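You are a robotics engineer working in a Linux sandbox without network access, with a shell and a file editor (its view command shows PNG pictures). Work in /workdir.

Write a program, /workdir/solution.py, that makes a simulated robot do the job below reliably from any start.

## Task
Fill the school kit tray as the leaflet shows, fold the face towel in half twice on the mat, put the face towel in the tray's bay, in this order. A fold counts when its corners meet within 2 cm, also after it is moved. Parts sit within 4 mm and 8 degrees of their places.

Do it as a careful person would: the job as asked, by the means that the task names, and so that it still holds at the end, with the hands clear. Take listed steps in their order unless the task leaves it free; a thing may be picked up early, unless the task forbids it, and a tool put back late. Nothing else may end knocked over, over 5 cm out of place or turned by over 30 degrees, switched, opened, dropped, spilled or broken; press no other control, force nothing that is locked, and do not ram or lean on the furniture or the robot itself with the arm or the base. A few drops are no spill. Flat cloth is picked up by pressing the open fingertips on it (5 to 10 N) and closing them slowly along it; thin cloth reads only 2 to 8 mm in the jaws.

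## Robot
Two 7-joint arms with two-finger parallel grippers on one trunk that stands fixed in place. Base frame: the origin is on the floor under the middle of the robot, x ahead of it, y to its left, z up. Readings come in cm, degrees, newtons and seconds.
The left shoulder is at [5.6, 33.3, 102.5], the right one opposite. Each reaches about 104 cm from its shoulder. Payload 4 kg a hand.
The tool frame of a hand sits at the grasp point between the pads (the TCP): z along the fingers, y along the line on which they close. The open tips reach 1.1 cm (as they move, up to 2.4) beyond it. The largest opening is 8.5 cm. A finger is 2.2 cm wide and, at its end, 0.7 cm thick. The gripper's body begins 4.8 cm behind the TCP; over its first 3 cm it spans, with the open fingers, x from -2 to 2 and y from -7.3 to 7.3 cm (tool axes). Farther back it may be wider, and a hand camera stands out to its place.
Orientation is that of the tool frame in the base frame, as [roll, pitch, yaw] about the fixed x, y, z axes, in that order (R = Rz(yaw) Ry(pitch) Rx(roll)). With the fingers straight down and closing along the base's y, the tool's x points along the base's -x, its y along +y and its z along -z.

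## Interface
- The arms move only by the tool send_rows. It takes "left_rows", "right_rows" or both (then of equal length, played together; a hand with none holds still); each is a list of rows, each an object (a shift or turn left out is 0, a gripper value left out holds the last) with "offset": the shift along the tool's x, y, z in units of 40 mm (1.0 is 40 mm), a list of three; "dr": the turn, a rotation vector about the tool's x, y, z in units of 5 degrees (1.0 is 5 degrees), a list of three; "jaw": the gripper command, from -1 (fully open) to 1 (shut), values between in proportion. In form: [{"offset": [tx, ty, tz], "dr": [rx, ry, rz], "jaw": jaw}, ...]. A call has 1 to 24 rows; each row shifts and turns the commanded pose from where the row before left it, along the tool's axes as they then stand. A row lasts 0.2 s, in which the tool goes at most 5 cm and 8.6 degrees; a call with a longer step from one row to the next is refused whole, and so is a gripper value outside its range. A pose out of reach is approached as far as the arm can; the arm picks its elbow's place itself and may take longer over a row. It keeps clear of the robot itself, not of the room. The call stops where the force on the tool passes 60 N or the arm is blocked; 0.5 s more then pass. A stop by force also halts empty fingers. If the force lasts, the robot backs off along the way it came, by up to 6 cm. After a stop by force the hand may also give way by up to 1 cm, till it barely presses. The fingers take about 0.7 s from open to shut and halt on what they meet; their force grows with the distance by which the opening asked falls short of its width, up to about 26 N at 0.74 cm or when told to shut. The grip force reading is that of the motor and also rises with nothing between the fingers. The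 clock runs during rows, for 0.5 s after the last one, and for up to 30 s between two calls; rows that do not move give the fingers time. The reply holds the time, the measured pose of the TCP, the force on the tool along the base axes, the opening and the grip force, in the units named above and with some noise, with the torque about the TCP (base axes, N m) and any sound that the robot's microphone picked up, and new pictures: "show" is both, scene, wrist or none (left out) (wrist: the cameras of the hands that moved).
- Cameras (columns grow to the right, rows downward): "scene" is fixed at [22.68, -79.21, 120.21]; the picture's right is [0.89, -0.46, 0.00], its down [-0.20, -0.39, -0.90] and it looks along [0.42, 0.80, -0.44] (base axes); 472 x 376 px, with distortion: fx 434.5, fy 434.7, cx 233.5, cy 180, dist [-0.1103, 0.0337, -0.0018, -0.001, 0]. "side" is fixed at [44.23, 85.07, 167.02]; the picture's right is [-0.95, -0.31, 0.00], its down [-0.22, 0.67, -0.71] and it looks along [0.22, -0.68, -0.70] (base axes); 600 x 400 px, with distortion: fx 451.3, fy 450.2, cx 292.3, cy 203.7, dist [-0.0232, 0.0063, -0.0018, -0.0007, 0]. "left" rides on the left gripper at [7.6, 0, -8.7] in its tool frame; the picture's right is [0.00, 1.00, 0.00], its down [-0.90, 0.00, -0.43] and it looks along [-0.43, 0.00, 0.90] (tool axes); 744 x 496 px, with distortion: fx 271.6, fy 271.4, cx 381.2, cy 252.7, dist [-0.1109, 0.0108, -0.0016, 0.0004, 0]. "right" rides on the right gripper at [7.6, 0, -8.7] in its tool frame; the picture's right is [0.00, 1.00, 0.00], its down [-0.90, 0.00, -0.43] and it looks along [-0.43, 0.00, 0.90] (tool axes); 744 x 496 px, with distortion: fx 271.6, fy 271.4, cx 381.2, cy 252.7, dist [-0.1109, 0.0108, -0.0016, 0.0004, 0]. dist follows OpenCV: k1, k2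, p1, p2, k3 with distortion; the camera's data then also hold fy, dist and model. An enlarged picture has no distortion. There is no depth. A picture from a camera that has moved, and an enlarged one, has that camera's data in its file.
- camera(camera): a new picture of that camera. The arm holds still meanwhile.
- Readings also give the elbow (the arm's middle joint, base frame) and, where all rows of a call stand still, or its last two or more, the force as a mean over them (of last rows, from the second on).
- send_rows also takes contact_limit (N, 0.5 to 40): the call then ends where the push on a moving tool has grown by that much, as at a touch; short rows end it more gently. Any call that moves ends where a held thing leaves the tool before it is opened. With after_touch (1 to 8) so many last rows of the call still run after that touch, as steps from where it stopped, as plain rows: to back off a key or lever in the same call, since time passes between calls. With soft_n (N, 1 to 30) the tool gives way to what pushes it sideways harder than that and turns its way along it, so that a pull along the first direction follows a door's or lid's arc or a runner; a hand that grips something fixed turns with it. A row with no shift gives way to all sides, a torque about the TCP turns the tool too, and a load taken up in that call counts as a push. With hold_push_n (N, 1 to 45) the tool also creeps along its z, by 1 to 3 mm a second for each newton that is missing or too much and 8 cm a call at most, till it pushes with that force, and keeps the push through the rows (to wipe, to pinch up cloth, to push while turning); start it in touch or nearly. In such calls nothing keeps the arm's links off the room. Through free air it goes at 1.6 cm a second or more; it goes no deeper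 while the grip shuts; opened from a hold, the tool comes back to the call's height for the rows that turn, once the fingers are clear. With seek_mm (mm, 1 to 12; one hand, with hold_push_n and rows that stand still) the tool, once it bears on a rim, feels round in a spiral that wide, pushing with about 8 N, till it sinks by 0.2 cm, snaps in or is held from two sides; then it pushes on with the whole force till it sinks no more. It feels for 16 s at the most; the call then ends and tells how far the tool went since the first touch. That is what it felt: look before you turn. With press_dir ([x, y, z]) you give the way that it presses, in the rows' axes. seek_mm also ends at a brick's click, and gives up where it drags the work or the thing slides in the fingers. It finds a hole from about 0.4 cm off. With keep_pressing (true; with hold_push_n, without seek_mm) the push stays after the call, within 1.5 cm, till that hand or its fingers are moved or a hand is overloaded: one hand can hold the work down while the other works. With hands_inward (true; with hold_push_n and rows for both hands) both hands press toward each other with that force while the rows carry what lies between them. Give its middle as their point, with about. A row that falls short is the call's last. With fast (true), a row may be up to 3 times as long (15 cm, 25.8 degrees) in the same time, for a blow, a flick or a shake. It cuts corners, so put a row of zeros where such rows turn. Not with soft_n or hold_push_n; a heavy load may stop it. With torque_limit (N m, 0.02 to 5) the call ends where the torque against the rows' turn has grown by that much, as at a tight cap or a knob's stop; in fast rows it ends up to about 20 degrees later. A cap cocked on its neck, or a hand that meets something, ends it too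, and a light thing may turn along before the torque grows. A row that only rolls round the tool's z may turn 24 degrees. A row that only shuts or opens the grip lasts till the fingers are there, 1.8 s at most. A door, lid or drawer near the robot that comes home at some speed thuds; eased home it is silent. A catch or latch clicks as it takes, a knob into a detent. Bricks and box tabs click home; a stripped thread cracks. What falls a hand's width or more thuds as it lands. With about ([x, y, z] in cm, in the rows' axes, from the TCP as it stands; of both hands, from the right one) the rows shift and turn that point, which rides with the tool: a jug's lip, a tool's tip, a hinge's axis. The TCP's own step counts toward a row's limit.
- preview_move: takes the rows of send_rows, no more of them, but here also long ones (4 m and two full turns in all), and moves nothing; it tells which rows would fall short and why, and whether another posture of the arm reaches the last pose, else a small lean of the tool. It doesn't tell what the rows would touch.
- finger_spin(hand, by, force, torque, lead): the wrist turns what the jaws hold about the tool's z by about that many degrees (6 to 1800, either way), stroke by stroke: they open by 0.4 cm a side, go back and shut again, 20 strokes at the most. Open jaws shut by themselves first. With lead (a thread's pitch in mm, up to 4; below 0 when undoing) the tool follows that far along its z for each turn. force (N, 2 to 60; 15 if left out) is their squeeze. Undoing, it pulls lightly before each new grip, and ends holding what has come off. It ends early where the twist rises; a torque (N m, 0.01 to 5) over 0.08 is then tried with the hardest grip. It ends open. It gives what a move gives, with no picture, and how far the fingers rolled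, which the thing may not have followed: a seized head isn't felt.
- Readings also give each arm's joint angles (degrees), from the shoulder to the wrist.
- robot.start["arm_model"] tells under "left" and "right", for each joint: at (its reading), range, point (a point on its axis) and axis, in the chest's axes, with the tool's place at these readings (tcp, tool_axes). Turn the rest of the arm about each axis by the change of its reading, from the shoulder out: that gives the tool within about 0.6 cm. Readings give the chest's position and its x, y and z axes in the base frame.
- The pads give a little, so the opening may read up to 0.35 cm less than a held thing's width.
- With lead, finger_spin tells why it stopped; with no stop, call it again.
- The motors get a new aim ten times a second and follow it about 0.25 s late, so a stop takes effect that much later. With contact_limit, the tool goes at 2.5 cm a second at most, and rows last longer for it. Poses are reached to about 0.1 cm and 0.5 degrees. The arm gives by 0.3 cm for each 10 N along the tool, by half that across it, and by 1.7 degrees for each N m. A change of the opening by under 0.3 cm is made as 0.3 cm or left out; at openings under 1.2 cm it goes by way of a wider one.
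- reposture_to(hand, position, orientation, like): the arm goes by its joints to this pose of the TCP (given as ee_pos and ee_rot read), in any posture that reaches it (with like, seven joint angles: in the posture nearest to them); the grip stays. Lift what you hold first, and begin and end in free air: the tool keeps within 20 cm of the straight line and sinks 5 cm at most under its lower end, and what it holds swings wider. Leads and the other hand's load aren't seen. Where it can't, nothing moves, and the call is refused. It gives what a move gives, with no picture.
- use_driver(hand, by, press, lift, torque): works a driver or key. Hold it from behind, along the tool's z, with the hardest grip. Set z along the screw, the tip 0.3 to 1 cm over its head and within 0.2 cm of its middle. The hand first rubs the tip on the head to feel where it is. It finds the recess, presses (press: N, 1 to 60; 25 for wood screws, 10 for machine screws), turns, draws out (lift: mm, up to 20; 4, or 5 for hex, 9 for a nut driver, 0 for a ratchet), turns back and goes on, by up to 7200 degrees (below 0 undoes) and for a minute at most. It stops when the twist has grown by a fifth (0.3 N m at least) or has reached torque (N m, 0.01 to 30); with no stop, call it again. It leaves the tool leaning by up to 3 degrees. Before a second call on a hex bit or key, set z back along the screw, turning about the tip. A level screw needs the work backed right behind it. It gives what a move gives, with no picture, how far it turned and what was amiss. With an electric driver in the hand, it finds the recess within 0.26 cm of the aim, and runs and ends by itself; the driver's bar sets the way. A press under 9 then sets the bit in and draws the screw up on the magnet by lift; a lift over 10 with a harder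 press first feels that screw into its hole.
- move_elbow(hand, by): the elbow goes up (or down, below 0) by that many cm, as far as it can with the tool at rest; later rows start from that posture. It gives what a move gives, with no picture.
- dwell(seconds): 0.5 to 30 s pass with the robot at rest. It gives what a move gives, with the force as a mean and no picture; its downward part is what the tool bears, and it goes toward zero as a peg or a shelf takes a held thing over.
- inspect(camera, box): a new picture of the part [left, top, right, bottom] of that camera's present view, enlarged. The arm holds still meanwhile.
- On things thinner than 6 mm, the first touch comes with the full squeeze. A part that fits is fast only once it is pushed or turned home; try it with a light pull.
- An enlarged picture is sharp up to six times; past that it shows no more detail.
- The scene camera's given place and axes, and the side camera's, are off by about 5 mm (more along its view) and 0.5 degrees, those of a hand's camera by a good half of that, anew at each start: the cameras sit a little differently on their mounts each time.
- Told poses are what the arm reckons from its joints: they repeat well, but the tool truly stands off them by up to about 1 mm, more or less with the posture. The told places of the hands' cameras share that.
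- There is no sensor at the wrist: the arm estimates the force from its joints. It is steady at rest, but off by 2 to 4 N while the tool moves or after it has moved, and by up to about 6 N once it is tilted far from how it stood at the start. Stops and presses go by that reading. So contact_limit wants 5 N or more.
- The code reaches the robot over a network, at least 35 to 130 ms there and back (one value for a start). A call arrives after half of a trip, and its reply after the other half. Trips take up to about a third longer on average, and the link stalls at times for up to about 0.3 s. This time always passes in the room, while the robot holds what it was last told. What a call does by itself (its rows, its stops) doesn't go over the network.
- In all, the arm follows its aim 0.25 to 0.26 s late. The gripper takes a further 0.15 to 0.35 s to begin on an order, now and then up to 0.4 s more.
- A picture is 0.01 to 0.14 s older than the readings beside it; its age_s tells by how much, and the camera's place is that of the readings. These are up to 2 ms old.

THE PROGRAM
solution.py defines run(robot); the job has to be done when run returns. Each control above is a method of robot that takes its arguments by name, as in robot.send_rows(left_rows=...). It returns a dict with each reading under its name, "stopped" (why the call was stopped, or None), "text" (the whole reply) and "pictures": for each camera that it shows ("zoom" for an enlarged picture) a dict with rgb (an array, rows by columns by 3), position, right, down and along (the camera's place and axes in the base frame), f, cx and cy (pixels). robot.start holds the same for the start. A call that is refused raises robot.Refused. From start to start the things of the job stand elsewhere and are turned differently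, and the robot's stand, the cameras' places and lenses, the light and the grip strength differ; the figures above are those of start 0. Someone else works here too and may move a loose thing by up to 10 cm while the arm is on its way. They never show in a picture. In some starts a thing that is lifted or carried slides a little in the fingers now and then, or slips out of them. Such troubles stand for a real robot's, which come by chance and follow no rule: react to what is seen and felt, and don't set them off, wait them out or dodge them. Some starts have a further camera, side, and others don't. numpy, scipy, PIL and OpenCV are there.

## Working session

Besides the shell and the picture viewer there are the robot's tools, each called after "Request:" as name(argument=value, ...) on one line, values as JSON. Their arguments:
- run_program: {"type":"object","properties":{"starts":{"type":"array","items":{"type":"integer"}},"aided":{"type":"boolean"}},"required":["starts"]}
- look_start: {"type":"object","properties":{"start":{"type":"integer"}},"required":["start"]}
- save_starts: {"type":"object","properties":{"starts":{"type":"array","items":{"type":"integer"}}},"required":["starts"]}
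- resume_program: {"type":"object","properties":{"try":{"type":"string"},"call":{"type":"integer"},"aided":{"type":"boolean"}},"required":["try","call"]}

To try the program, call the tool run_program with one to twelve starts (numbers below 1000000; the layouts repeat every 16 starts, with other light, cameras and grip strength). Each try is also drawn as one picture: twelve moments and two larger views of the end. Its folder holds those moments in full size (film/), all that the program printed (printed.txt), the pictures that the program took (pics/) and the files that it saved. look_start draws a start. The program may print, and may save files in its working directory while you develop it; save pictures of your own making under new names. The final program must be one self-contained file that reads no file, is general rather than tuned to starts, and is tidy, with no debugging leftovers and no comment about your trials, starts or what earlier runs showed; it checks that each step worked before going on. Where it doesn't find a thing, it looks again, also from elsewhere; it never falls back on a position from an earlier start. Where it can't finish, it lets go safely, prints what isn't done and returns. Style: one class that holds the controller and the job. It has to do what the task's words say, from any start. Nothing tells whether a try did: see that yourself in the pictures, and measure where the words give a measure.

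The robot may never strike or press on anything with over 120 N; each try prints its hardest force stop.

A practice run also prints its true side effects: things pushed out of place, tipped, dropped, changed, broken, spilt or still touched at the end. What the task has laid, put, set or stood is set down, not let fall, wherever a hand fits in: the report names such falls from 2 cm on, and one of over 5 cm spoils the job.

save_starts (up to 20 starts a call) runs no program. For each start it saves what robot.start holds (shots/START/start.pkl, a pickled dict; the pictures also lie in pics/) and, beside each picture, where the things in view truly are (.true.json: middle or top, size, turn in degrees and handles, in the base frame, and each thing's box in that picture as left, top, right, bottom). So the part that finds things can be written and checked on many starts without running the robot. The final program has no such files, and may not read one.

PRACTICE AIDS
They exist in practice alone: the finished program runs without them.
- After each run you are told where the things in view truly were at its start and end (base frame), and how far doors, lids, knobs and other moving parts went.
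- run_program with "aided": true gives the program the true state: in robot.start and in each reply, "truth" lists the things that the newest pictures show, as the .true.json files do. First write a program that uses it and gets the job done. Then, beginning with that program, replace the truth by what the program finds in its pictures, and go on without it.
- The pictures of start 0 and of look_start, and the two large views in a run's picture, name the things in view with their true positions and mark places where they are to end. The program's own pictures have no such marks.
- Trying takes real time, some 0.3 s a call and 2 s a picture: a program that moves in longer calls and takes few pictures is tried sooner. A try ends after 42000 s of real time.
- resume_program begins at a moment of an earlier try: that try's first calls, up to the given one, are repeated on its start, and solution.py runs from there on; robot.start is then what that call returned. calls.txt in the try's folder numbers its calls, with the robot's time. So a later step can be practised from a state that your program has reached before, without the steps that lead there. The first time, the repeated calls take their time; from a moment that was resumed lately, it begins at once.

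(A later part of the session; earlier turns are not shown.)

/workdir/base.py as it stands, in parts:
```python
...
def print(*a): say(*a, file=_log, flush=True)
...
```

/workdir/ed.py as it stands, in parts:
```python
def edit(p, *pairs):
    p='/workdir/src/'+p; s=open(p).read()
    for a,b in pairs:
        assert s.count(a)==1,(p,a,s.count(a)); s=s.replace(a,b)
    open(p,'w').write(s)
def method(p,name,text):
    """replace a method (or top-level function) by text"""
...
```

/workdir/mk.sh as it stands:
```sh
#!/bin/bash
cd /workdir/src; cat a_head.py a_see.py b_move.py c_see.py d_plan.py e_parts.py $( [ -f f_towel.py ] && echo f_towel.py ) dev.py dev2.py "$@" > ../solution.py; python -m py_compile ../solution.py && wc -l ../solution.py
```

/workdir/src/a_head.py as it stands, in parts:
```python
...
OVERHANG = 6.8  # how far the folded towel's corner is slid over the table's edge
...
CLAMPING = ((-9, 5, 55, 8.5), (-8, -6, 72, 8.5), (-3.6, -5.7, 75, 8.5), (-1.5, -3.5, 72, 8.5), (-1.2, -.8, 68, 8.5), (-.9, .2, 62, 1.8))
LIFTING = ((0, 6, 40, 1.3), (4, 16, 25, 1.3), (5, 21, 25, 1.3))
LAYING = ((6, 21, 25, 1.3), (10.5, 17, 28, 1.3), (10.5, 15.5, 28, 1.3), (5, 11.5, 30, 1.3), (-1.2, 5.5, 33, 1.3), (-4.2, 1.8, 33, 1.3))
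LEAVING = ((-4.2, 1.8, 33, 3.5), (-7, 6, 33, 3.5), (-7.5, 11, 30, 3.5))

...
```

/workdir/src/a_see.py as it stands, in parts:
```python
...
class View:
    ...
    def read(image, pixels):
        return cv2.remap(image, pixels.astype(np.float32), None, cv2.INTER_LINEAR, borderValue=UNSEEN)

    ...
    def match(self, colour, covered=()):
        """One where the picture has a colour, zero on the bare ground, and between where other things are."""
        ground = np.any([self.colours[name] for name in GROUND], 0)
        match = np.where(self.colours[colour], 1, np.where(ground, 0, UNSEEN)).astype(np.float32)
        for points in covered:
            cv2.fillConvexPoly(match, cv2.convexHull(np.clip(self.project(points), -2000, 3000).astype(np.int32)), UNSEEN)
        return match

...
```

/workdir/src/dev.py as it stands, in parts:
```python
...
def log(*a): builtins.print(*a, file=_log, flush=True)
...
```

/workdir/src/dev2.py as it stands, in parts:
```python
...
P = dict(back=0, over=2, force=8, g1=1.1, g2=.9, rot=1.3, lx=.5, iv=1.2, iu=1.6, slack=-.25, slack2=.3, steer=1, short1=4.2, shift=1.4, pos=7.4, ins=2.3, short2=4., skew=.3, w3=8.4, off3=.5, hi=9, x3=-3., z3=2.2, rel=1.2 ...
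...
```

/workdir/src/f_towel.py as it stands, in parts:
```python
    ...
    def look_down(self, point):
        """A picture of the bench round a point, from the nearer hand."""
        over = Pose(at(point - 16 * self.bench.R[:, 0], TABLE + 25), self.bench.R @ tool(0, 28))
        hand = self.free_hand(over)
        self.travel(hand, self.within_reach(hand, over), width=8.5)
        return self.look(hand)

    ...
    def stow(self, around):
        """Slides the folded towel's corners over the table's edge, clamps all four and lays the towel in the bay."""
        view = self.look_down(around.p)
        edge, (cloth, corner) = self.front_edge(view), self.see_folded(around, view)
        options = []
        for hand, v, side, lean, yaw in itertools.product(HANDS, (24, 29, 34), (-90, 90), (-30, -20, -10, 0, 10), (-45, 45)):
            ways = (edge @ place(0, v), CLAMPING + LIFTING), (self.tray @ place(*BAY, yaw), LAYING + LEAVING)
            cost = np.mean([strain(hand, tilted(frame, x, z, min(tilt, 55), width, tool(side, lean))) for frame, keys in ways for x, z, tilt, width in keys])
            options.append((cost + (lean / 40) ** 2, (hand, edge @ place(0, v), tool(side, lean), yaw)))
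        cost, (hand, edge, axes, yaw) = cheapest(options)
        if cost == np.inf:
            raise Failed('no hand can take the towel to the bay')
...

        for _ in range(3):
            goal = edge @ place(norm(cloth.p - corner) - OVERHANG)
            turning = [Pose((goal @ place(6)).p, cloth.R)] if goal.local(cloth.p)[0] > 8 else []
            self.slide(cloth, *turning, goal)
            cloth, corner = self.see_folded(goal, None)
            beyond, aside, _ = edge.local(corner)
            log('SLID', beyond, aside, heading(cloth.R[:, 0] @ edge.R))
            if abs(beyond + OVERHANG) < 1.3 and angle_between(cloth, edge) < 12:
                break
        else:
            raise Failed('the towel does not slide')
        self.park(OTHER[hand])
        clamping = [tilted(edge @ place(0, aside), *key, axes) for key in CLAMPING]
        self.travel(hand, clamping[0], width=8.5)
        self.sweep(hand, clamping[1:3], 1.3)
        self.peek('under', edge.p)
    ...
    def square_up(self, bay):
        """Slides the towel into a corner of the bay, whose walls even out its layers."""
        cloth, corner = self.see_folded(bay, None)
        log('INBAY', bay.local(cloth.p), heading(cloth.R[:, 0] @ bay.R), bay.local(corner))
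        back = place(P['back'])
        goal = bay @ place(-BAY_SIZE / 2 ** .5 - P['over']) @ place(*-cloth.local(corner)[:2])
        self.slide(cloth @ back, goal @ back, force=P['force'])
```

```bash
cd /workdir/src; cat dev.py dev2.py x4.py x3.py; cat ../ts2.py ../tg.py; ls ../runs | tail -30
```

```text
import pickle, time, builtins
np.set_printoptions(suppress=True, precision=2, linewidth=220)
_log = open('log.txt', 'w')
def log(*a): builtins.print(*a, file=_log, flush=True)
TRUE = {NOTEBOOK: 'yellow squared notebook', ERASER: 'eraser', HIGHLIGHTER: 'highlighter', CRAYONS: 'crayon box', TUBE: 'pencil tube', GLUE: 'glue stick'}
def txt(pose): return '%s yaw %.1f tilt %.1f' % (pose.p, heading(pose.R[:, 0]), np.degrees(np.arccos(min(1, pose.R[2, 2]))))
class Logged(KitPacker):
    n = 0; tag = ''
    def __init__(self, robot):
        super().__init__(robot); self.shots = []; self.t0 = time.time(); self.known = {}; self.note(robot.start)
    def note(self, r):
        for t in r.get('truth', []): self.known[t['name']] = t
    def call(self, control, **a):
        self.n += 1
        slip = None
        try: r = super().call(control, **a)
        except self.robot.Refused as e:
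            log(self.n, control, 'REFUSED', e); raise
        except Failed as e:
            slip = e; r = self.state; r['pictures'] = {}
        self.note(r)
        extra = [l for l in r['text'].split('\n') if not l.startswith(('left_', 'right_', 'time', 'chest', 'truth')) and 'joints allow' not in l]
        for h in HANDS:
            if h + '_rows' in a or a.get('hand') == h:
                s = self.state
                log(self.n, 't%.0f' % s['time'], control[:4], len(a.get(h + '_rows', [])), h[0].upper(), self.pose(h).p, 'F', s[h + '_contact_force'], 'w', s[h + '_grip_width'], s[h + '_grip_force'], 'q', np.round(s[h + '_joint angles']).astype(int).tolist(), r['stopped'] or '', *extra)
        for cam, p in (r.get('pictures') or {}).items():
            self.shots.append(dict(n=self.n, cam=cam, of=a.get('camera', cam), box=a.get('box'), tag=self.tag, pic={k: v for k, v in p.items() if k != 'rgb'}, truth=r.get('truth'),
                                   poses={h: tuple(self.pose(h)) for h in HANDS}, widths={h: self.width(h) for h in HANDS}, tray=self.tray and tuple(self.tray),
                                   places={q.name: tuple(v) for q, v in self.places.items()}, extra=getattr(self, 'extra', None)))
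            pickle.dump(self.shots, open('shots.pkl', 'wb'))
            log(self.n, 'picture', cam, self.tag)
        if slip: raise slip
        return r
    def follow(self, paths, **k):
        ok = super().follow(paths, **k)
        for h, p in paths.items():
            e = p[-1].inverse() @ self.pose(h)
            a = Rotation.from_matrix(e.R).as_rotvec(degrees=True) @ p[-1].R.T
            log('      err', self.pose(h).p - p[-1].p, a)
        return ok
    def plan(self, part, tray, places):
        c, legs = super().plan(part, tray, places)
        log('PLAN', part.name, '%.0f' % c, ' + '.join('%s lean %d az %d->%d skew %g' % (l.hand, l.grip.lean, heading(((l.source or l.target) @ l.grip.tool).R[:, 1]) + 90, heading((l.target @ l.grip.tool).R[:, 1]) + 90, l.grip.skew) for l in legs or []))
        return c, legs
    def tp(self, part):
        t = self.known.get(TRUE[part])
        return t and (np.array(t['centre']), t['tilt'], t['yaw'])
    def cmp(self, part, pose):
        t = self.tp(part)
        return '%s %s' % (part.name, txt(pose)) + (' | centre err %s true tilt %s yaw %s' % (pose.apply(part.size[2] / 2 * UP) - t[0], t[1], t[2]) if t else '')
    def step(self, name, *a):
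        self.tag = name; log('==', name, *a, 'real %.0f' % (time.time() - self.t0))
    def set_tray(self, pose):
        super().set_tray(pose); b = self.known.get("tray's bay")
        log('   tray', txt(self.tray), *(('err', self.tray.apply(BAY)[:2] - b['top'][:2], '%.1f' % wrap(heading(self.tray.R[:, 0]) - b['yaw'] - 90, 180)) if b else ()))
    def calibrate(self, hand):
        self.step('calibrate'); old = self.mount[hand]; super().calibrate(hand); d = old.inverse() @ self.mount[hand]
        log('   mount', hand, d.p, Rotation.from_matrix(d.R).as_rotvec(degrees=True))
    def find_loose_parts(self):
        self.step('survey'); super().find_loose_parts()
        for p in self.places: log('   found', self.cmp(p, self.places[p]))
    def examine(self, part, point):
        self.step('examine', part.name, point); r = super().examine(part, point)
        log('   examined', r and self.cmp(part, self.places[part])); return r
    def unwind(self, hand): self.step('unwind'); print('[unwind]', end=' '); super().unwind(hand)
    def locate(self, part, *a):
        r = super().locate(part, *a); log('   locate', part.name, '%.2f' % r[0], r[1] and txt(r[1])); return r
    def shift_tray(self, goal): self.step('shift'); super().shift_tray(goal)
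    def take(self, part, leg): self.step('take ' + part.name); super().take(part, leg)
    def insert(self, hand, likeness): self.step('insert'); super().insert(hand, likeness)
    def pass_on(self, *a): self.step('pass'); super().pass_on(*a)
    def stand_down(self, *a): self.step('stand down'); super().stand_down(*a)
    def check_seat(self, part, hand):
        self.step('check seat')
        try: super().check_seat(part, hand)
        finally: log('RESULT', self.cmp(part, self.seat(part)))
    def measure_held(self, hand, at_tray):
        part, old = self.held[hand]; r = super().measure_held(hand, at_tray); new = self.held[hand][1]
        d = old.tool.inverse() @ new.tool
        log('   HELD', self.cmp(part, self.pose(hand) @ new.tool.inverse()), 'change', d.p, Rotation.from_matrix(d.R).as_rotvec(degrees=True)); return r
    def recover(self, troubles):
        if troubles: self.step('recover', troubles[-1]); print('[%d: %s]' % (len(self.seated), troubles[-1]), end=' ')
        super().recover(troubles)
    def mark(self, tag, hand=None):
        if hand: self.tag = tag; self.call('camera', camera=hand)
        t = self.known.get('face towel')
        if not t: return
        C = np.array(t['own_corners']); sp = norm(C[:, None, :2] - C[None, :, :2]).max()
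        log('TOWEL', tag, C.tolist(), t['top_z'], t['lies_open'], 'spread %.1f' % sp); self.marks[tag] = C; return sp
    marks = {}
    def peek(self, tag, point):
        pic = self.robot.start['pictures']['scene']; c = View(pic, camera_pose(pic), []).project(point); self.tag = tag
        c = np.clip(c, [62, 50], [409, 325])
        self.call('inspect', camera='scene', box=[int(x) for x in np.r_[c - [62, 50], c + [62, 50]]]); self.mark(tag)
    def pinch(self, spots, width, layers, force=7):
        super().pinch(spots, width, layers, force); log('PINCH', [self.width(h) for h in spots]); self.peek('pinched%d' % layers, list(spots.values())[-1].p)
    def release(self, hands, width):
        self.peek('down%d' % len(hands), self.pose(list(hands)[-1]).p); super().release(hands, width)
    def see_towel(self, around, height, view=None):
        self.step('see towel'); r = super().see_towel(around, height, view); log('   cloth', txt(r[1]), r[2]); self.mark('seen%.1f' % height); return r
    def see_corner(self, hand, frame, x, y, expected, height):
        self.tag = 'corner'; r = super().see_corner(hand, frame, x, y, expected, height); t = self.known.get('face towel')
        if t:
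            d = (r - np.array(t['own_corners'])) @ frame.R; log('   CORNER', hand, x, y, 'vs expected', (r - expected) @ frame.R, 'vs truth', *[(i, d[i, :2]) for i in range(4) if norm(d[i, :2]) < 4])
        return r
    def stance(self, *a):
        r = super().stance(*a); return r
P = dict(back=0, over=2, force=8, g1=1.1, g2=.9, rot=1.3, lx=.5, iv=1.2, iu=1.6, slack=-.25, slack2=.3, steer=1, short1=4.2, shift=1.4, pos=7.4, ins=2.3, short2=4., skew=.3, w3=8.4, off3=.5, hi=9, x3=-3., z3=2.2, rel=1.2, wrel=5.5)
_fit = fit
def fit(shape, pose, frame, spread, views, others):
    t = time.process_time(); r = _fit(shape, pose, frame, spread, views, others); d = frame.inverse() @ r[0] @ pose.inverse() @ frame
    if len(views) < 3 and spread[0] != .5: log('      fit support %.2f' % r[1], d.p, Rotation.from_matrix(d.R).as_rotvec(degrees=True), '%.1fs' % (time.process_time() - t))
    return r
def run(robot):
    import traceback, os
    b = Logged(robot); st = int(os.getcwd().split('start')[1]); k = STARTS.index(st) if st in STARTS else 0
    for key, v in VARY.items(): P[key] = v[k % len(v)]
    log('P', P)
    try:
        b.find_bench()
        around, side = b.first_fold()
        around = b.second_fold(around, side)
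        bay = b.stow(around)
        b.square_up(bay)
        cloth, corner = b.see_folded(bay, None); log('INBAY', bay.local(cloth.p), heading(cloth.R[:, 0] @ bay.R), bay.local(corner)); b.peek('final', bay.p)
    except Exception as e:
        log(traceback.format_exc()); print('ERROR', repr(e))
STARTS = [34, 35, 36, 39, 41, 42, 45, 46, 21, 51, 52, 61]
VARY = dict(pos=(7.4, 9), slack2=(.3, .3, .6), back=(0, 0, 3.5, 3.5), over=(2, 2, 2, 2, 3.2, 3.2, 3.2, 3.2), force=(4, 8, 4))
def run(robot):
    import traceback
    b = Logged(robot)
    try:
        b.find_bench(); b.fill_tray()
        for h in HANDS: b.park(h)
    except Exception as e:
        log(traceback.format_exc()); print('ERROR', repr(e))
    print('seated', len(b.seated), 'calls', b.n, 'sim', b.state['time'], 'real', round(time.time() - b.t0))
from ts import *
# corners relative to their mean, in the folded towel's own axes (x: second fold's direction, y: toward the open edge)
keys=[a for a in sys.argv[1:] if not a[0].isdigit()]
for d in dirs(sys.argv[1:]):
    try: L,P,T,r=load(d)
    except FileNotFoundError: continue
    if not r: continue
    C0,C1,later,(t0,t1,b2,b3),R=r; hand=np.sign(np.linalg.det(R)); seq=[]
    for i,l in enumerate(L):
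        m=re.match(r'TOWEL seen1.8 (\[\[.*\]\])',l)
        if m:
            C=np.array(ast.literal_eval(m[1])); k=re.search(r'cloth \[\s*(\S+)\s+(\S+).* yaw (\S+)',L[i-1]); mid=np.array([float(k[1]),float(k[2])])
            dg=np.median(C[:,:2],0)-mid; a=np.degrees(np.arctan2(dg[1],dg[0]))-45*hand; y=float(k[3]); a=np.radians(a+((y-a+45)%90-45))
            F=np.array([[np.cos(a),-np.sin(a)*hand],[np.sin(a),np.cos(a)*hand]]); c=(C[[t0,t1,b2,b3],:2]-C[b3,:2])@F
            seq.append('0%s 1%s 2%s %.1f'%(*c[:3],spread(C)))
    if len(seq)>2: print(d[5:8],d.split('start')[1],*['%s=%g'%(k,P.get(k,np.nan)) for k in keys],seq[0],'|',*([seq[-2],'|'] if len(seq)>3 else []),seq[-1],*[l[:5]+l[5:10] for l in L if l.startswith(('CLAMP'))])
import sys,glob
from shots import *
# tg.py ncols width run starts(comma) tags...
nc,w,run,starts=sys.argv[1:5]; ims=[]
for st in starts.split(','):
    S=shots('runs/%s_start%s'%(run,st))
    for tag in sys.argv[5:]:
        tag,_,k=tag.partition(':')
        m=[s for s in S if s['tag'].replace(' ','_')==tag]
        if m: ims.append((pic(m[int(k or 0)])['rgb'],'%s %s'%(st,tag)))
sheet(ims,int(nc),int(w))
034_start39
034_start41
034_start42
034_start45
034_start46
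034_start47
035_start21
035_start34
035_start35
035_start36
035_start39
035_start41
035_start42
035_start45
035_start46
035_start51
035_start52
035_start61
036_start21
036_start34
036_start35
036_start36
036_start39
036_start41
036_start42
036_start45
036_start46
036_start51
036_start52
036_start61
```

```bash
cd /workdir; cat > ts3.py <<'E'
import sys,re,ast,glob,numpy as np
from scipy.spatial.transform import Rotation
np.set_printoptions(suppress=True,precision=1,linewidth=200)
# corners (sorted bottom to top at the last look before clamping) in the table-edge frame, for each tag
run=sys.argv[1]; want=sys.argv[2:]
for d in sorted(glob.glob('runs/%s_start*'%run)):
    if want and d.split('start')[1] not in want: continue
    try: L=open(d+'/log.txt').read().split('\n')
    except FileNotFoundError: continue
    tr=[l for l in L if l.startswith('   tray')]
    if not tr: continue
    m=re.search(r'tray \[\s*(\S+)\s+(\S+).* yaw (\S+)',tr[0]); p=np.array([float(m[1]),float(m[2]),73]); R=Rotation.from_euler('z',float(m[3]),degrees=True).as_matrix()
    k=[i for i,l in enumerate(L) if l.startswith('STOW')]
    if not k: continue
    print(d,L[k[0]],*[l for l in L if l.startswith(('SLID','CLAMP'))])
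    T=[re.match(r'TOWEL (\S+) (\[\[.*\]\]) (\S+) .* spread (\S+)',l) for l in L[k[0]-3:]]; T=[t for t in T if t]
    order=None
    for t in T:
        C=(np.array(ast.literal_eval(t[2]))-p)@R+[18.9,0,0]
        if order is None: order=np.argsort(C[:,2])
        print('   %-8s'%t[1],*C[order],t[4])
E
python ts3.py 036 35 36 42 51 52 61
```

```text
runs/036_start35 STOW right [-18.95  34.     0.  ] [-0.34  0.   -0.94] -45 0.42335585617698085 SLID -6.5008133954032825 1.0285897621389641 -5.011829255473219 CLAMP 0.92
   seen1.8  [22.1 43.8  0.3] [23.  44.3  0.9] [22.9 43.7  1.6] [22.3 43.   2.4] 1.5
   seen1.8  [-3.5 35.2 -4.5] [-4.7 35.2 -4.3] [-5.5 35.5 -2.7] [-5.3 36.  -1.4] 2.0
   under    [-3.5 35.2 -4.5] [-4.7 35.2 -4.3] [-5.5 35.5 -2.7] [-5.3 36.  -1.4] 2.0
   up       [-3.1 35.4 -3.9] [-2.8 34.6  0.1] [-5.6 35.3  0.8] [-6.1 36.   3.4] 3.5
   clamped  [-1.9 35.9 -3.4] [-2.5 34.6  1.5] [-6.6 35.3  3.2] [-5.9 36.   4. ] 4.8
   laid     [13.   3.7  0.5] [9.7 3.3 3.7] [8.  5.5 6.7] [9.2 5.3 7.3] 5.3
   seen1.8  [13.   3.7  0.6] [7.1 6.9 0.7] [6.8 6.8 1.6] [7.7 6.6 3. ] 6.9
   seen1.8  [10.4  6.4  0.6] [6.2 9.3 0.7] [4.  9.9 1.2] [ 4.2 10.3  3.6] 7.4
   final    [10.4  6.4  0.6] [6.2 9.3 0.7] [4.  9.9 1.2] [ 4.2 10.3  3.6] 7.4
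runs/036_start36 STOW right [-18.9  29.    0. ] [-0.34  0.   -0.94] -45 0.41661257877336794 SLID -6.4162653724108365 0.38034848502432694 -3.4565483209956693 CLAMP 1.28
   seen1.8  [18.8 42.   0.5] [18.2 42.4  1. ] [18.6 42.2  2.1] [18.8 41.1  2.6] 1.4
   seen1.8  [-3.5 29.2 -4.4] [-4.6 28.2 -3. ] [-5.7 28.4 -1.4] [-5.3 29.4 -0.4] 2.3
   under    [-3.5 29.2 -4.4] [-4.6 28.2 -3. ] [-5.7 28.4 -1.4] [-5.3 29.4 -0.4] 2.3
   up       [-1.5 29.1  0.4] [-5.6 28.   0.5] [-6.  28.2  1.6] [-5.6 29.5  2.5] 4.6
   clamped  [-1.6 29.4  1.1] [-5.9 28.3  2.7] [-6.  28.5  3.4] [-5.3 29.6  4.2] 4.5
   laid     [11.   2.7  2.6] [8.2 4.3 6.4] [8.3 3.8 7. ] [9.8 4.  7.1] 3.2
   seen1.8  [8.6 5.4 0.8] [6.5 5.8 1. ] [6.5 5.3 2.1] [7.8 5.7 2.9] 2.1
   seen1.8  [8.6 5.5 0.6] [5.8 6.2 0.7] [4.6 7.5 0.8] [5.5 8.9 0.8] 4.6
   final    [8.6 5.5 0.6] [5.8 6.2 0.7] [4.6 7.5 0.8] [5.5 8.9 0.8] 4.6
runs/036_start42 STOW right [-19.05  34.     0.  ] [-0.34  0.   -0.94] -45 0.4513490801236598 SLID -6.416424472821141 1.1381936857161679 -5.633871601516616 CLAMP 0.84
   seen1.8  [21.6 42.2  0.3] [22.2 42.4  0.9] [21.9 41.4  1.5] [21.9 41.2  2.1] 1.2
   seen1.8  [-3.5 34.3 -4.9] [-4.4 34.  -4.4] [-4.8 34.5 -2.6] [-5.3 35.1 -1.4] 2.0
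   under    [-3.5 34.3 -4.9] [-4.4 34.  -4.4] [-4.8 34.5 -2.6] [-5.3 35.1 -1.4] 2.0
   up       [-2.1 35.  -4.2] [-5.1 33.8 -0.3] [-6.  34.5  0.4] [-6.1 34.9  1.6] 4.0
   clamped  [-2.7 35.2 -3. ] [-5.5 33.9  2.5] [-5.7 34.4  3.3] [-5.4 35.1  4.3] 3.1
   laid     [11.1  3.3  0.8] [7.8 3.7 5.9] [8.2 4.2 6.6] [9.4 4.  7.5] 3.3
   seen1.8  [11.   3.3  0.7] [6.7 5.5 0.7] [7.1 5.5 1.6] [7.6 6.  2.6] 4.8
   seen1.8  [8.  5.7 0.9] [4.5 5.8 0.7] [4.9 6.6 0.7] [4.5 8.  1.5] 4.2
   final    [8.  5.7 0.9] [4.5 5.8 0.7] [4.9 6.6 0.7] [4.5 8.  1.5] 4.2
runs/036_start51 STOW right [-18.95  34.     0.  ] [-0.34  0.   -0.94] -45 0.39936734844437194 SLID -6.412142642303272 0.5402986872446306 -3.592505064234591 CLAMP 0.94
   seen1.8  [22.1 42.7  0.4] [22.4 43.4  0.9] [22.  42.9  1.9] [21.8 42.3  2.5] 1.3
   seen1.8  [-3.3 35.  -4.5] [-4.6 34.3 -3.8] [-5.2 34.4 -2.1] [-5.2 35.  -0.8] 2.0
   under    [-3.3 35.  -4.5] [-4.6 34.3 -3.8] [-5.2 34.4 -2.1] [-5.2 35.  -0.8] 2.0
   up       [-1.3 35.1 -0.1] [-3.2 34.3  0.3] [-6.2 34.5  1.9] [-5.7 35.1  3.1] 4.9
   clamped  [-1.6 35.7 -3.3] [-2.7 34.3  1.7] [-5.8 34.3  3.2] [-5.4 35.1  3.6] 4.4
   laid     [12.6  1.6  0.5] [9.1 3.2 4. ] [7.8 4.5 6.5] [8.9 4.6 6.9] 5.6
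   seen1.8  [12.6  1.6  0.6] [7.2 6.4 0.7] [6.7 5.6 2. ] [7.6 5.8 2.9] 7.3
   seen1.8  [9.8 4.4 0.6] [7.  7.6 0.7] [4.5 7.7 0.9] [4.2 9.1 3.8] 7.4
   final    [9.8 4.4 0.6] [7.  7.6 0.7] [4.5 7.7 0.9] [4.2 9.1 3.8] 7.4
runs/036_start52 STOW right [-18.9  29.    0. ] [-0.34  0.   -0.94] -45 0.40860299643248416 SLID -6.604258993167718 0.3786036094439331 -2.80589985672469 CLAMP 1.05
   seen1.8  [18.9 43.5  0.3] [19.  44.1  0.9] [19.1 44.3  1.5] [20.1 43.2  2.2] 1.5
   seen1.8  [-3.4 28.9 -3.2] [-4.1 28.7 -2.6] [-4.8 28.5 -1.7] [-4.8 29.9 -0.6] 1.7
   under    [-3.3 28.9 -3.2] [-4.1 28.7 -2.6] [-4.8 28.5 -1.7] [-4.7 29.9 -0.7] 1.7
   up       [-2.7 29.   0.3] [-5.2 28.6  0.5] [-5.6 28.5  1.1] [-5.2 29.9  2. ] 2.9
   clamped  [-2.2 29.   1.8] [-4.9 28.6  2.6] [-5.2 28.5  3.3] [-4.6 30.1  4.1] 3.0
   laid     [10.3  3.3  4. ] [8.6 4.3 5.9] [8.5 4.2 6.6] [10.1  4.9  6.9] 2.0
   seen1.8  [8.2 5.4 0.8] [6.9 5.7 1.2] [6.9 5.5 1.8] [8.5 6.6 2.5] 1.9
   seen1.8  [8.2 5.4 0.7] [5.8 6.5 0.7] [5.2 7.6 0.7] [6.5 9.3 0.7] 4.3
   final    [8.2 5.4 0.7] [5.8 6.5 0.7] [5.2 7.6 0.7] [6.5 9.3 0.7] 4.3
runs/036_start61 STOW right [-19.05  29.     0.  ] [-0.34  0.   -0.94] -45 0.413227254787765 SLID -6.8890282943798224 0.48819351091352686 -3.829262625694972 CLAMP 1.21
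   seen1.8  [19.2 41.2  0.4] [18.8 41.5  0.9] [18.6 41.   1.5] [18.4 39.9  2.5] 1.6
   seen1.8  [-3.2 29.3 -6. ] [-4.7 28.5 -4.7] [-5.5 28.6 -3.2] [-5.7 29.4 -1.7] 2.5
   under    [-3.2 29.3 -6. ] [-4.6 28.5 -4.7] [-5.4 28.6 -3.2] [-5.7 29.4 -1.7] 2.5
   up       [-0.8 29.9 -5. ] [-2.6 28.5 -0.1] [-3.7 28.6  0.4] [-6.2 29.4  2.2] 5.4
   clamped  [-1.1 30.5 -3.7] [-2.2 28.6  1.2] [-3.4 28.2  1.9] [-6.5 29.5  4. ] 5.5
   laid     [14.2  1.8  0.6] [10.3  2.7  3.3] [9.6 2.9 4.2] [9.1 5.  7.5] 6.0
   seen1.8  [14.2  1.8  0.6] [6.8 6.  0.8] [6.5 5.8 1.2] [7.6 6.2 2.8] 8.7
   seen1.8  [12.3  3.8  0.6] [6.6 6.  0.7] [6.1 6.6 0.7] [4.8 8.8 2.4] 9.0
   final    [12.3  3.8  0.6] [6.6 6.  0.7] [6.1 6.6 0.7] [4.8 8.8 2.4] 9.0
```

```bash
cd /workdir; python ts3.py 035 35 36 42 51 52 61 34
```

```text
runs/035_start36 STOW right [-18.85  29.     0.  ] [-0.34  0.   -0.94] -45 0.418583806484497 SLID -5.194567387761951 1.5017856886371033 -6.922069713093287 CLAMP 1.13
   seen1.8  [19.1 42.7  0.4] [19.2 43.   1. ] [18.2 43.2  2.2] [18.6 41.4  2.8] 1.8
   seen1.8  [-4.6 30.4 -2.4] [-5.1 30.2 -1.7] [-5.5 28.7  1.1] [-4.3 29.8  2.6] 1.9
   under    [-4.7 30.5 -2.3] [-5.3 30.3 -1.3] [-5.5 28.8  1.1] [ 0.4 29.7  2.6] 6.0
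   up       [-3.  30.6  2.7] [-4.3 30.4  3.4] [-4.4 28.7  4.7] [-3.2 29.6  4.8] 2.4
   clamped  [-1.9 30.6  3.4] [-3.4 30.1  5. ] [-3.3 28.7  5.5] [-2.3 29.7  5.3] 2.4
   laid     [10.2  3.8  4.4] [8.8 4.3 6. ] [7.9 3.2 6.5] [9.2 3.2 6.2] 2.4
   seen1.8  [8.3 5.8 0.8] [6.8 6.3 0.8] [6.1 5.1 2. ] [7.2 5.3 2.8] 2.3
   final    [8.3 5.8 0.8] [6.8 6.3 0.8] [6.1 5.1 2. ] [7.2 5.3 2.8] 2.3
runs/035_start42 STOW right [-19.  34.   0.] [-0.34  0.   -0.94] -45 0.5805504925630023 SLID -5.454035773904071 -0.8423685739529123 -0.18965241798775487 CLAMP 1.17
   seen1.8  [21.8 42.4  0.4] [21.9 42.6  1. ] [20.9 43.1  2. ] [20.7 41.7  2.5] 1.5
   seen1.8  [-3.3 34.8 -4.1] [-4.6 34.6 -2.6] [-5.3 33.4 -0.7] [-4.6 34.5  0.5] 2.4
   under    [-3.3 34.8 -4.1] [-4.6 34.6 -2.6] [-5.3 33.4 -0.7] [-4.6 34.5  0.5] 2.4
   up       [-1.4 34.9  1. ] [-2.7 34.6  2.3] [-4.  33.5  5.7] [-2.9 34.6  6. ] 2.9
   clamped  [-0.6 34.9  1.6] [-1.8 34.6  3.4] [-3.7 33.7  5.9] [-2.6 35.   6. ] 3.2
   laid     [12.1  4.4  2.6] [11.1  5.   4.4] [9.1 5.5 6.9] [10.7  5.6  7. ] 3.2
   seen1.8  [9.1 8.1 0.7] [8.3 8.3 1. ] [7.8 7.4 2.3] [9.1 7.7 2.9] 1.5
   final    [9.1 8.1 0.7] [8.3 8.3 1. ] [7.8 7.4 2.3] [9.1 7.7 2.9] 1.5
runs/035_start51 STOW right [-18.8  34.    0. ] [-0.34  0.   -0.94] -45 0.4914253452819763 SLID -5.244844031980414 2.408251192029048 -9.395570037772812 CLAMP 1.15
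   seen1.8  [22.5 42.3  0.4] [22.6 42.4  1. ] [21.6 43.1  1.9] [21.8 41.2  2.5] 1.9
   seen1.8  [-4.1 36.8 -2.8] [-4.8 36.6 -1.6] [-5.2 35.1  1. ] [-4.3 36.2  2. ] 2.0
   under    [-4.1 36.8 -2.8] [-4.8 36.6 -1.6] [-5.2 35.1  1. ] [-4.3 36.2  2. ] 2.0
   up       [-2.3 36.6  2.1] [-3.5 36.5  3. ] [-3.7 34.7  5.3] [-2.6 35.7  5.7] 2.4
   clamped  [-1.4 36.9  2.9] [-2.9 36.3  4.8] [-2.7 34.8  5.4] [-2.  36.1  5.2] 2.6
   laid     [10.   4.2  3.9] [8.5 4.7 6. ] [7.5 3.1 6.4] [9.  3.7 6.2] 2.7
   seen1.8  [7.3 5.8 0.8] [6.2 6.  1. ] [5.6 4.5 1.9] [6.7 5.1 2.6] 2.1
   final    [7.3 5.8 0.8] [6.2 6.  1. ] [5.6 4.5 1.9] [6.7 5.1 2.6] 2.1
runs/035_start52 STOW right [-18.95  29.     0.  ] [-0.34  0.   -0.94] -45 0.4053769469121181 SLID -5.468388937822352 -0.4635553987971116 -2.263325262615868 CLAMP 0.81
   seen1.8  [18.6 43.5  0.4] [17.9 44.   0.9] [17.1 44.7  1.2] [17.3 44.1  2.1] 2.0
   seen1.8  [-2.9 30.2 -4.3] [-4.4 29.1 -2.5] [-4.8 27.9 -1.8] [-4.6 28.2 -0.8] 3.0
   under    [-2.9 30.2 -4.3] [-4.4 29.1 -2.5] [-4.8 27.9 -1.8] [-4.6 28.2 -0.8] 3.0
   up       [-1.  30.4  0.8] [-2.4 29.1  2.2] [-4.4 27.8  5.1] [-3.6 27.9  6.1] 4.3
   clamped  [-2.4 30.1 -4.3] [-1.2 28.9  3.3] [-3.4 27.8  5.3] [-2.4 27.8  6.2] 2.5
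   laid     [17.4  5.3  0.7] [11.1  4.2  4.2] [8.6 4.6 6.1] [9.4 3.9 7. ] 8.8
   seen1.8  [17.6  5.3  0.7] [8.  7.  0.7] [7.  5.9 1. ] [7.5 6.6 1.9] 10.6
   final    [17.6  5.3  0.7] [8.  7.  0.7] [7.  5.9 1. ] [7.5 6.6 1.9] 10.6
runs/035_start61 STOW right [-18.95  29.     0.  ] [-0.34  0.   -0.94] -45 0.41238797432413254 SLID -5.38397058714579 -0.13804298884004854 -2.6199190640676475 CLAMP 1.28
   seen1.8  [19.4 42.9  0.4] [19.5 43.2  1. ] [18.7 43.6  1.9] [19.1 42.1  2.5] 1.6
   seen1.8  [-4.5 29.4 -3.1] [-5.1 29.1 -2.3] [-5.6 28.1 -0.9] [-5.1 29.3  0.4] 1.7
   under    [-4.5 29.4 -3.1] [-5.1 29.1 -2.3] [-5.6 28.1 -0.9] [-5.1 29.3  0.4] 1.7
   up       [-2.7 29.5  1.8] [-3.5 29.2  2.6] [-4.2 27.9  5.9] [-3.1 29.3  6.5] 2.1
   clamped  [-1.7 29.5  2.5] [-2.4 28.9  3.7] [-4.  27.8  5.8] [-3.2 29.4  6.1] 2.9
   laid     [10.9  4.1  3.5] [9.9 4.  4.7] [8.  4.3 6.8] [9.7 4.9 7. ] 2.9
   seen1.8  [8.1 7.3 1. ] [7.2 7.  1.1] [6.6 6.  2. ] [7.9 6.7 2.8] 2.0
   final    [8.1 7.3 1. ] [7.2 7.  1.1] [6.6 6.  2. ] [7.9 6.7 2.8] 2.0
```

```bash
cd /workdir; cat ed.py; python - <<'E'
from ed import *
method('f_towel.py','square_up','')
edit('f_towel.py',
("        view = self.look_down(around.p)\n        edge, (cloth","""        OVERHANG, x0, out, adv, t = P['L'], -.7, P['out'], P['adv'], P['t']
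        CLAMPING = ((-9, 5, 55, 8.5), (-8, -4.8, 72, 8.5), (x0, -4.8, 75, 8.5), (x0 - .1 * out, -3.8, 75, 8.5), (x0 - .7 * out, -2.2, 75, 8.5), (x0 - out, -.9, 75, 8.5), (x0 - out + adv, -.2, t, 1.8))
        view = self.look_down(around.p)
        edge, (cloth"""),
("abs(beyond + OVERHANG) < 1.3","abs(beyond + OVERHANG) < .9"))
edit('a_head.py',("LAYING = ((6, 21, 25, 1.3), (10.5, 17, 28, 1.3), (10.5, 15.5, 28, 1.3), (5, 11.5, 30, 1.3), (-1.2, 5.5, 33, 1.3), (-4.2, 1.8, 33, 1.3))","LAYING = ((6, 23, 25, 1.3), (10.5, 19, 28, 1.3), (10.5, 17.5, 28, 1.3), (4.5, 13, 30, 1.3), (-3, 6, 33, 1.3), (-6.2, 1.8, 33, 1.3))"),
("LEAVING = ((-4.2, 1.8, 33, 3.5), (-7, 6, 33, 3.5), (-7.5, 11, 30, 3.5))","LEAVING = ((-6.2, 1.8, 33, 3.5), (-9, 6, 33, 3.5), (-9.5, 11, 30, 3.5))"),
("(4, 16, 25, 1.3), (5, 21, 25, 1.3))","(4, 17, 25, 1.3), (5, 23, 25, 1.3))"))
edit('x4.py',("        b.square_up(bay)\n",""),("VARY = dict(pos=(7.4, 9), slack2=(.3, .3, .6), back=(0, 0, 3.5, 3.5), over=(2, 2, 2, 2, 3.2, 3.2, 3.2, 3.2), force=(4, 8, 4))",
"VARY = dict(shift=(1.,), L=(3.8, 4.6, 5.3), out=(.3, .7, 1.3, .7, 1.2, 1.9), adv=(0, 0, 0, .7, 1., 1.2), t=(70,) * 6 + (60,) * 6)"))
E
./mk.sh x4.py
```

```text
def edit(p, *pairs):
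    p='/workdir/src/'+p; s=open(p).read()
    for a,b in pairs:
        assert s.count(a)==1,(p,a,s.count(a)); s=s.replace(a,b)
    open(p,'w').write(s)
def method(p,name,text):
    """replace a method (or top-level function) by text"""
    import re
    p='/workdir/src/'+p; s=open(p).read()
    m=re.search(r'^((?: {4})?)(@\w+[^\n]*\n\1)?def %s\('%name,s,re.M); ind=m[1]
    e=re.compile(r'\n\n+(?=%s\S)'%ind).search(s,m.end())
    end=e.start() if e else len(s.rstrip('\n'))
    new=s[:m.start()]+text.strip('\n')+s[end:] if text.strip() else s[:m.start()].rstrip('\n')+s[end:]
    open(p,'w').write(new)
1722 ../solution.py
```

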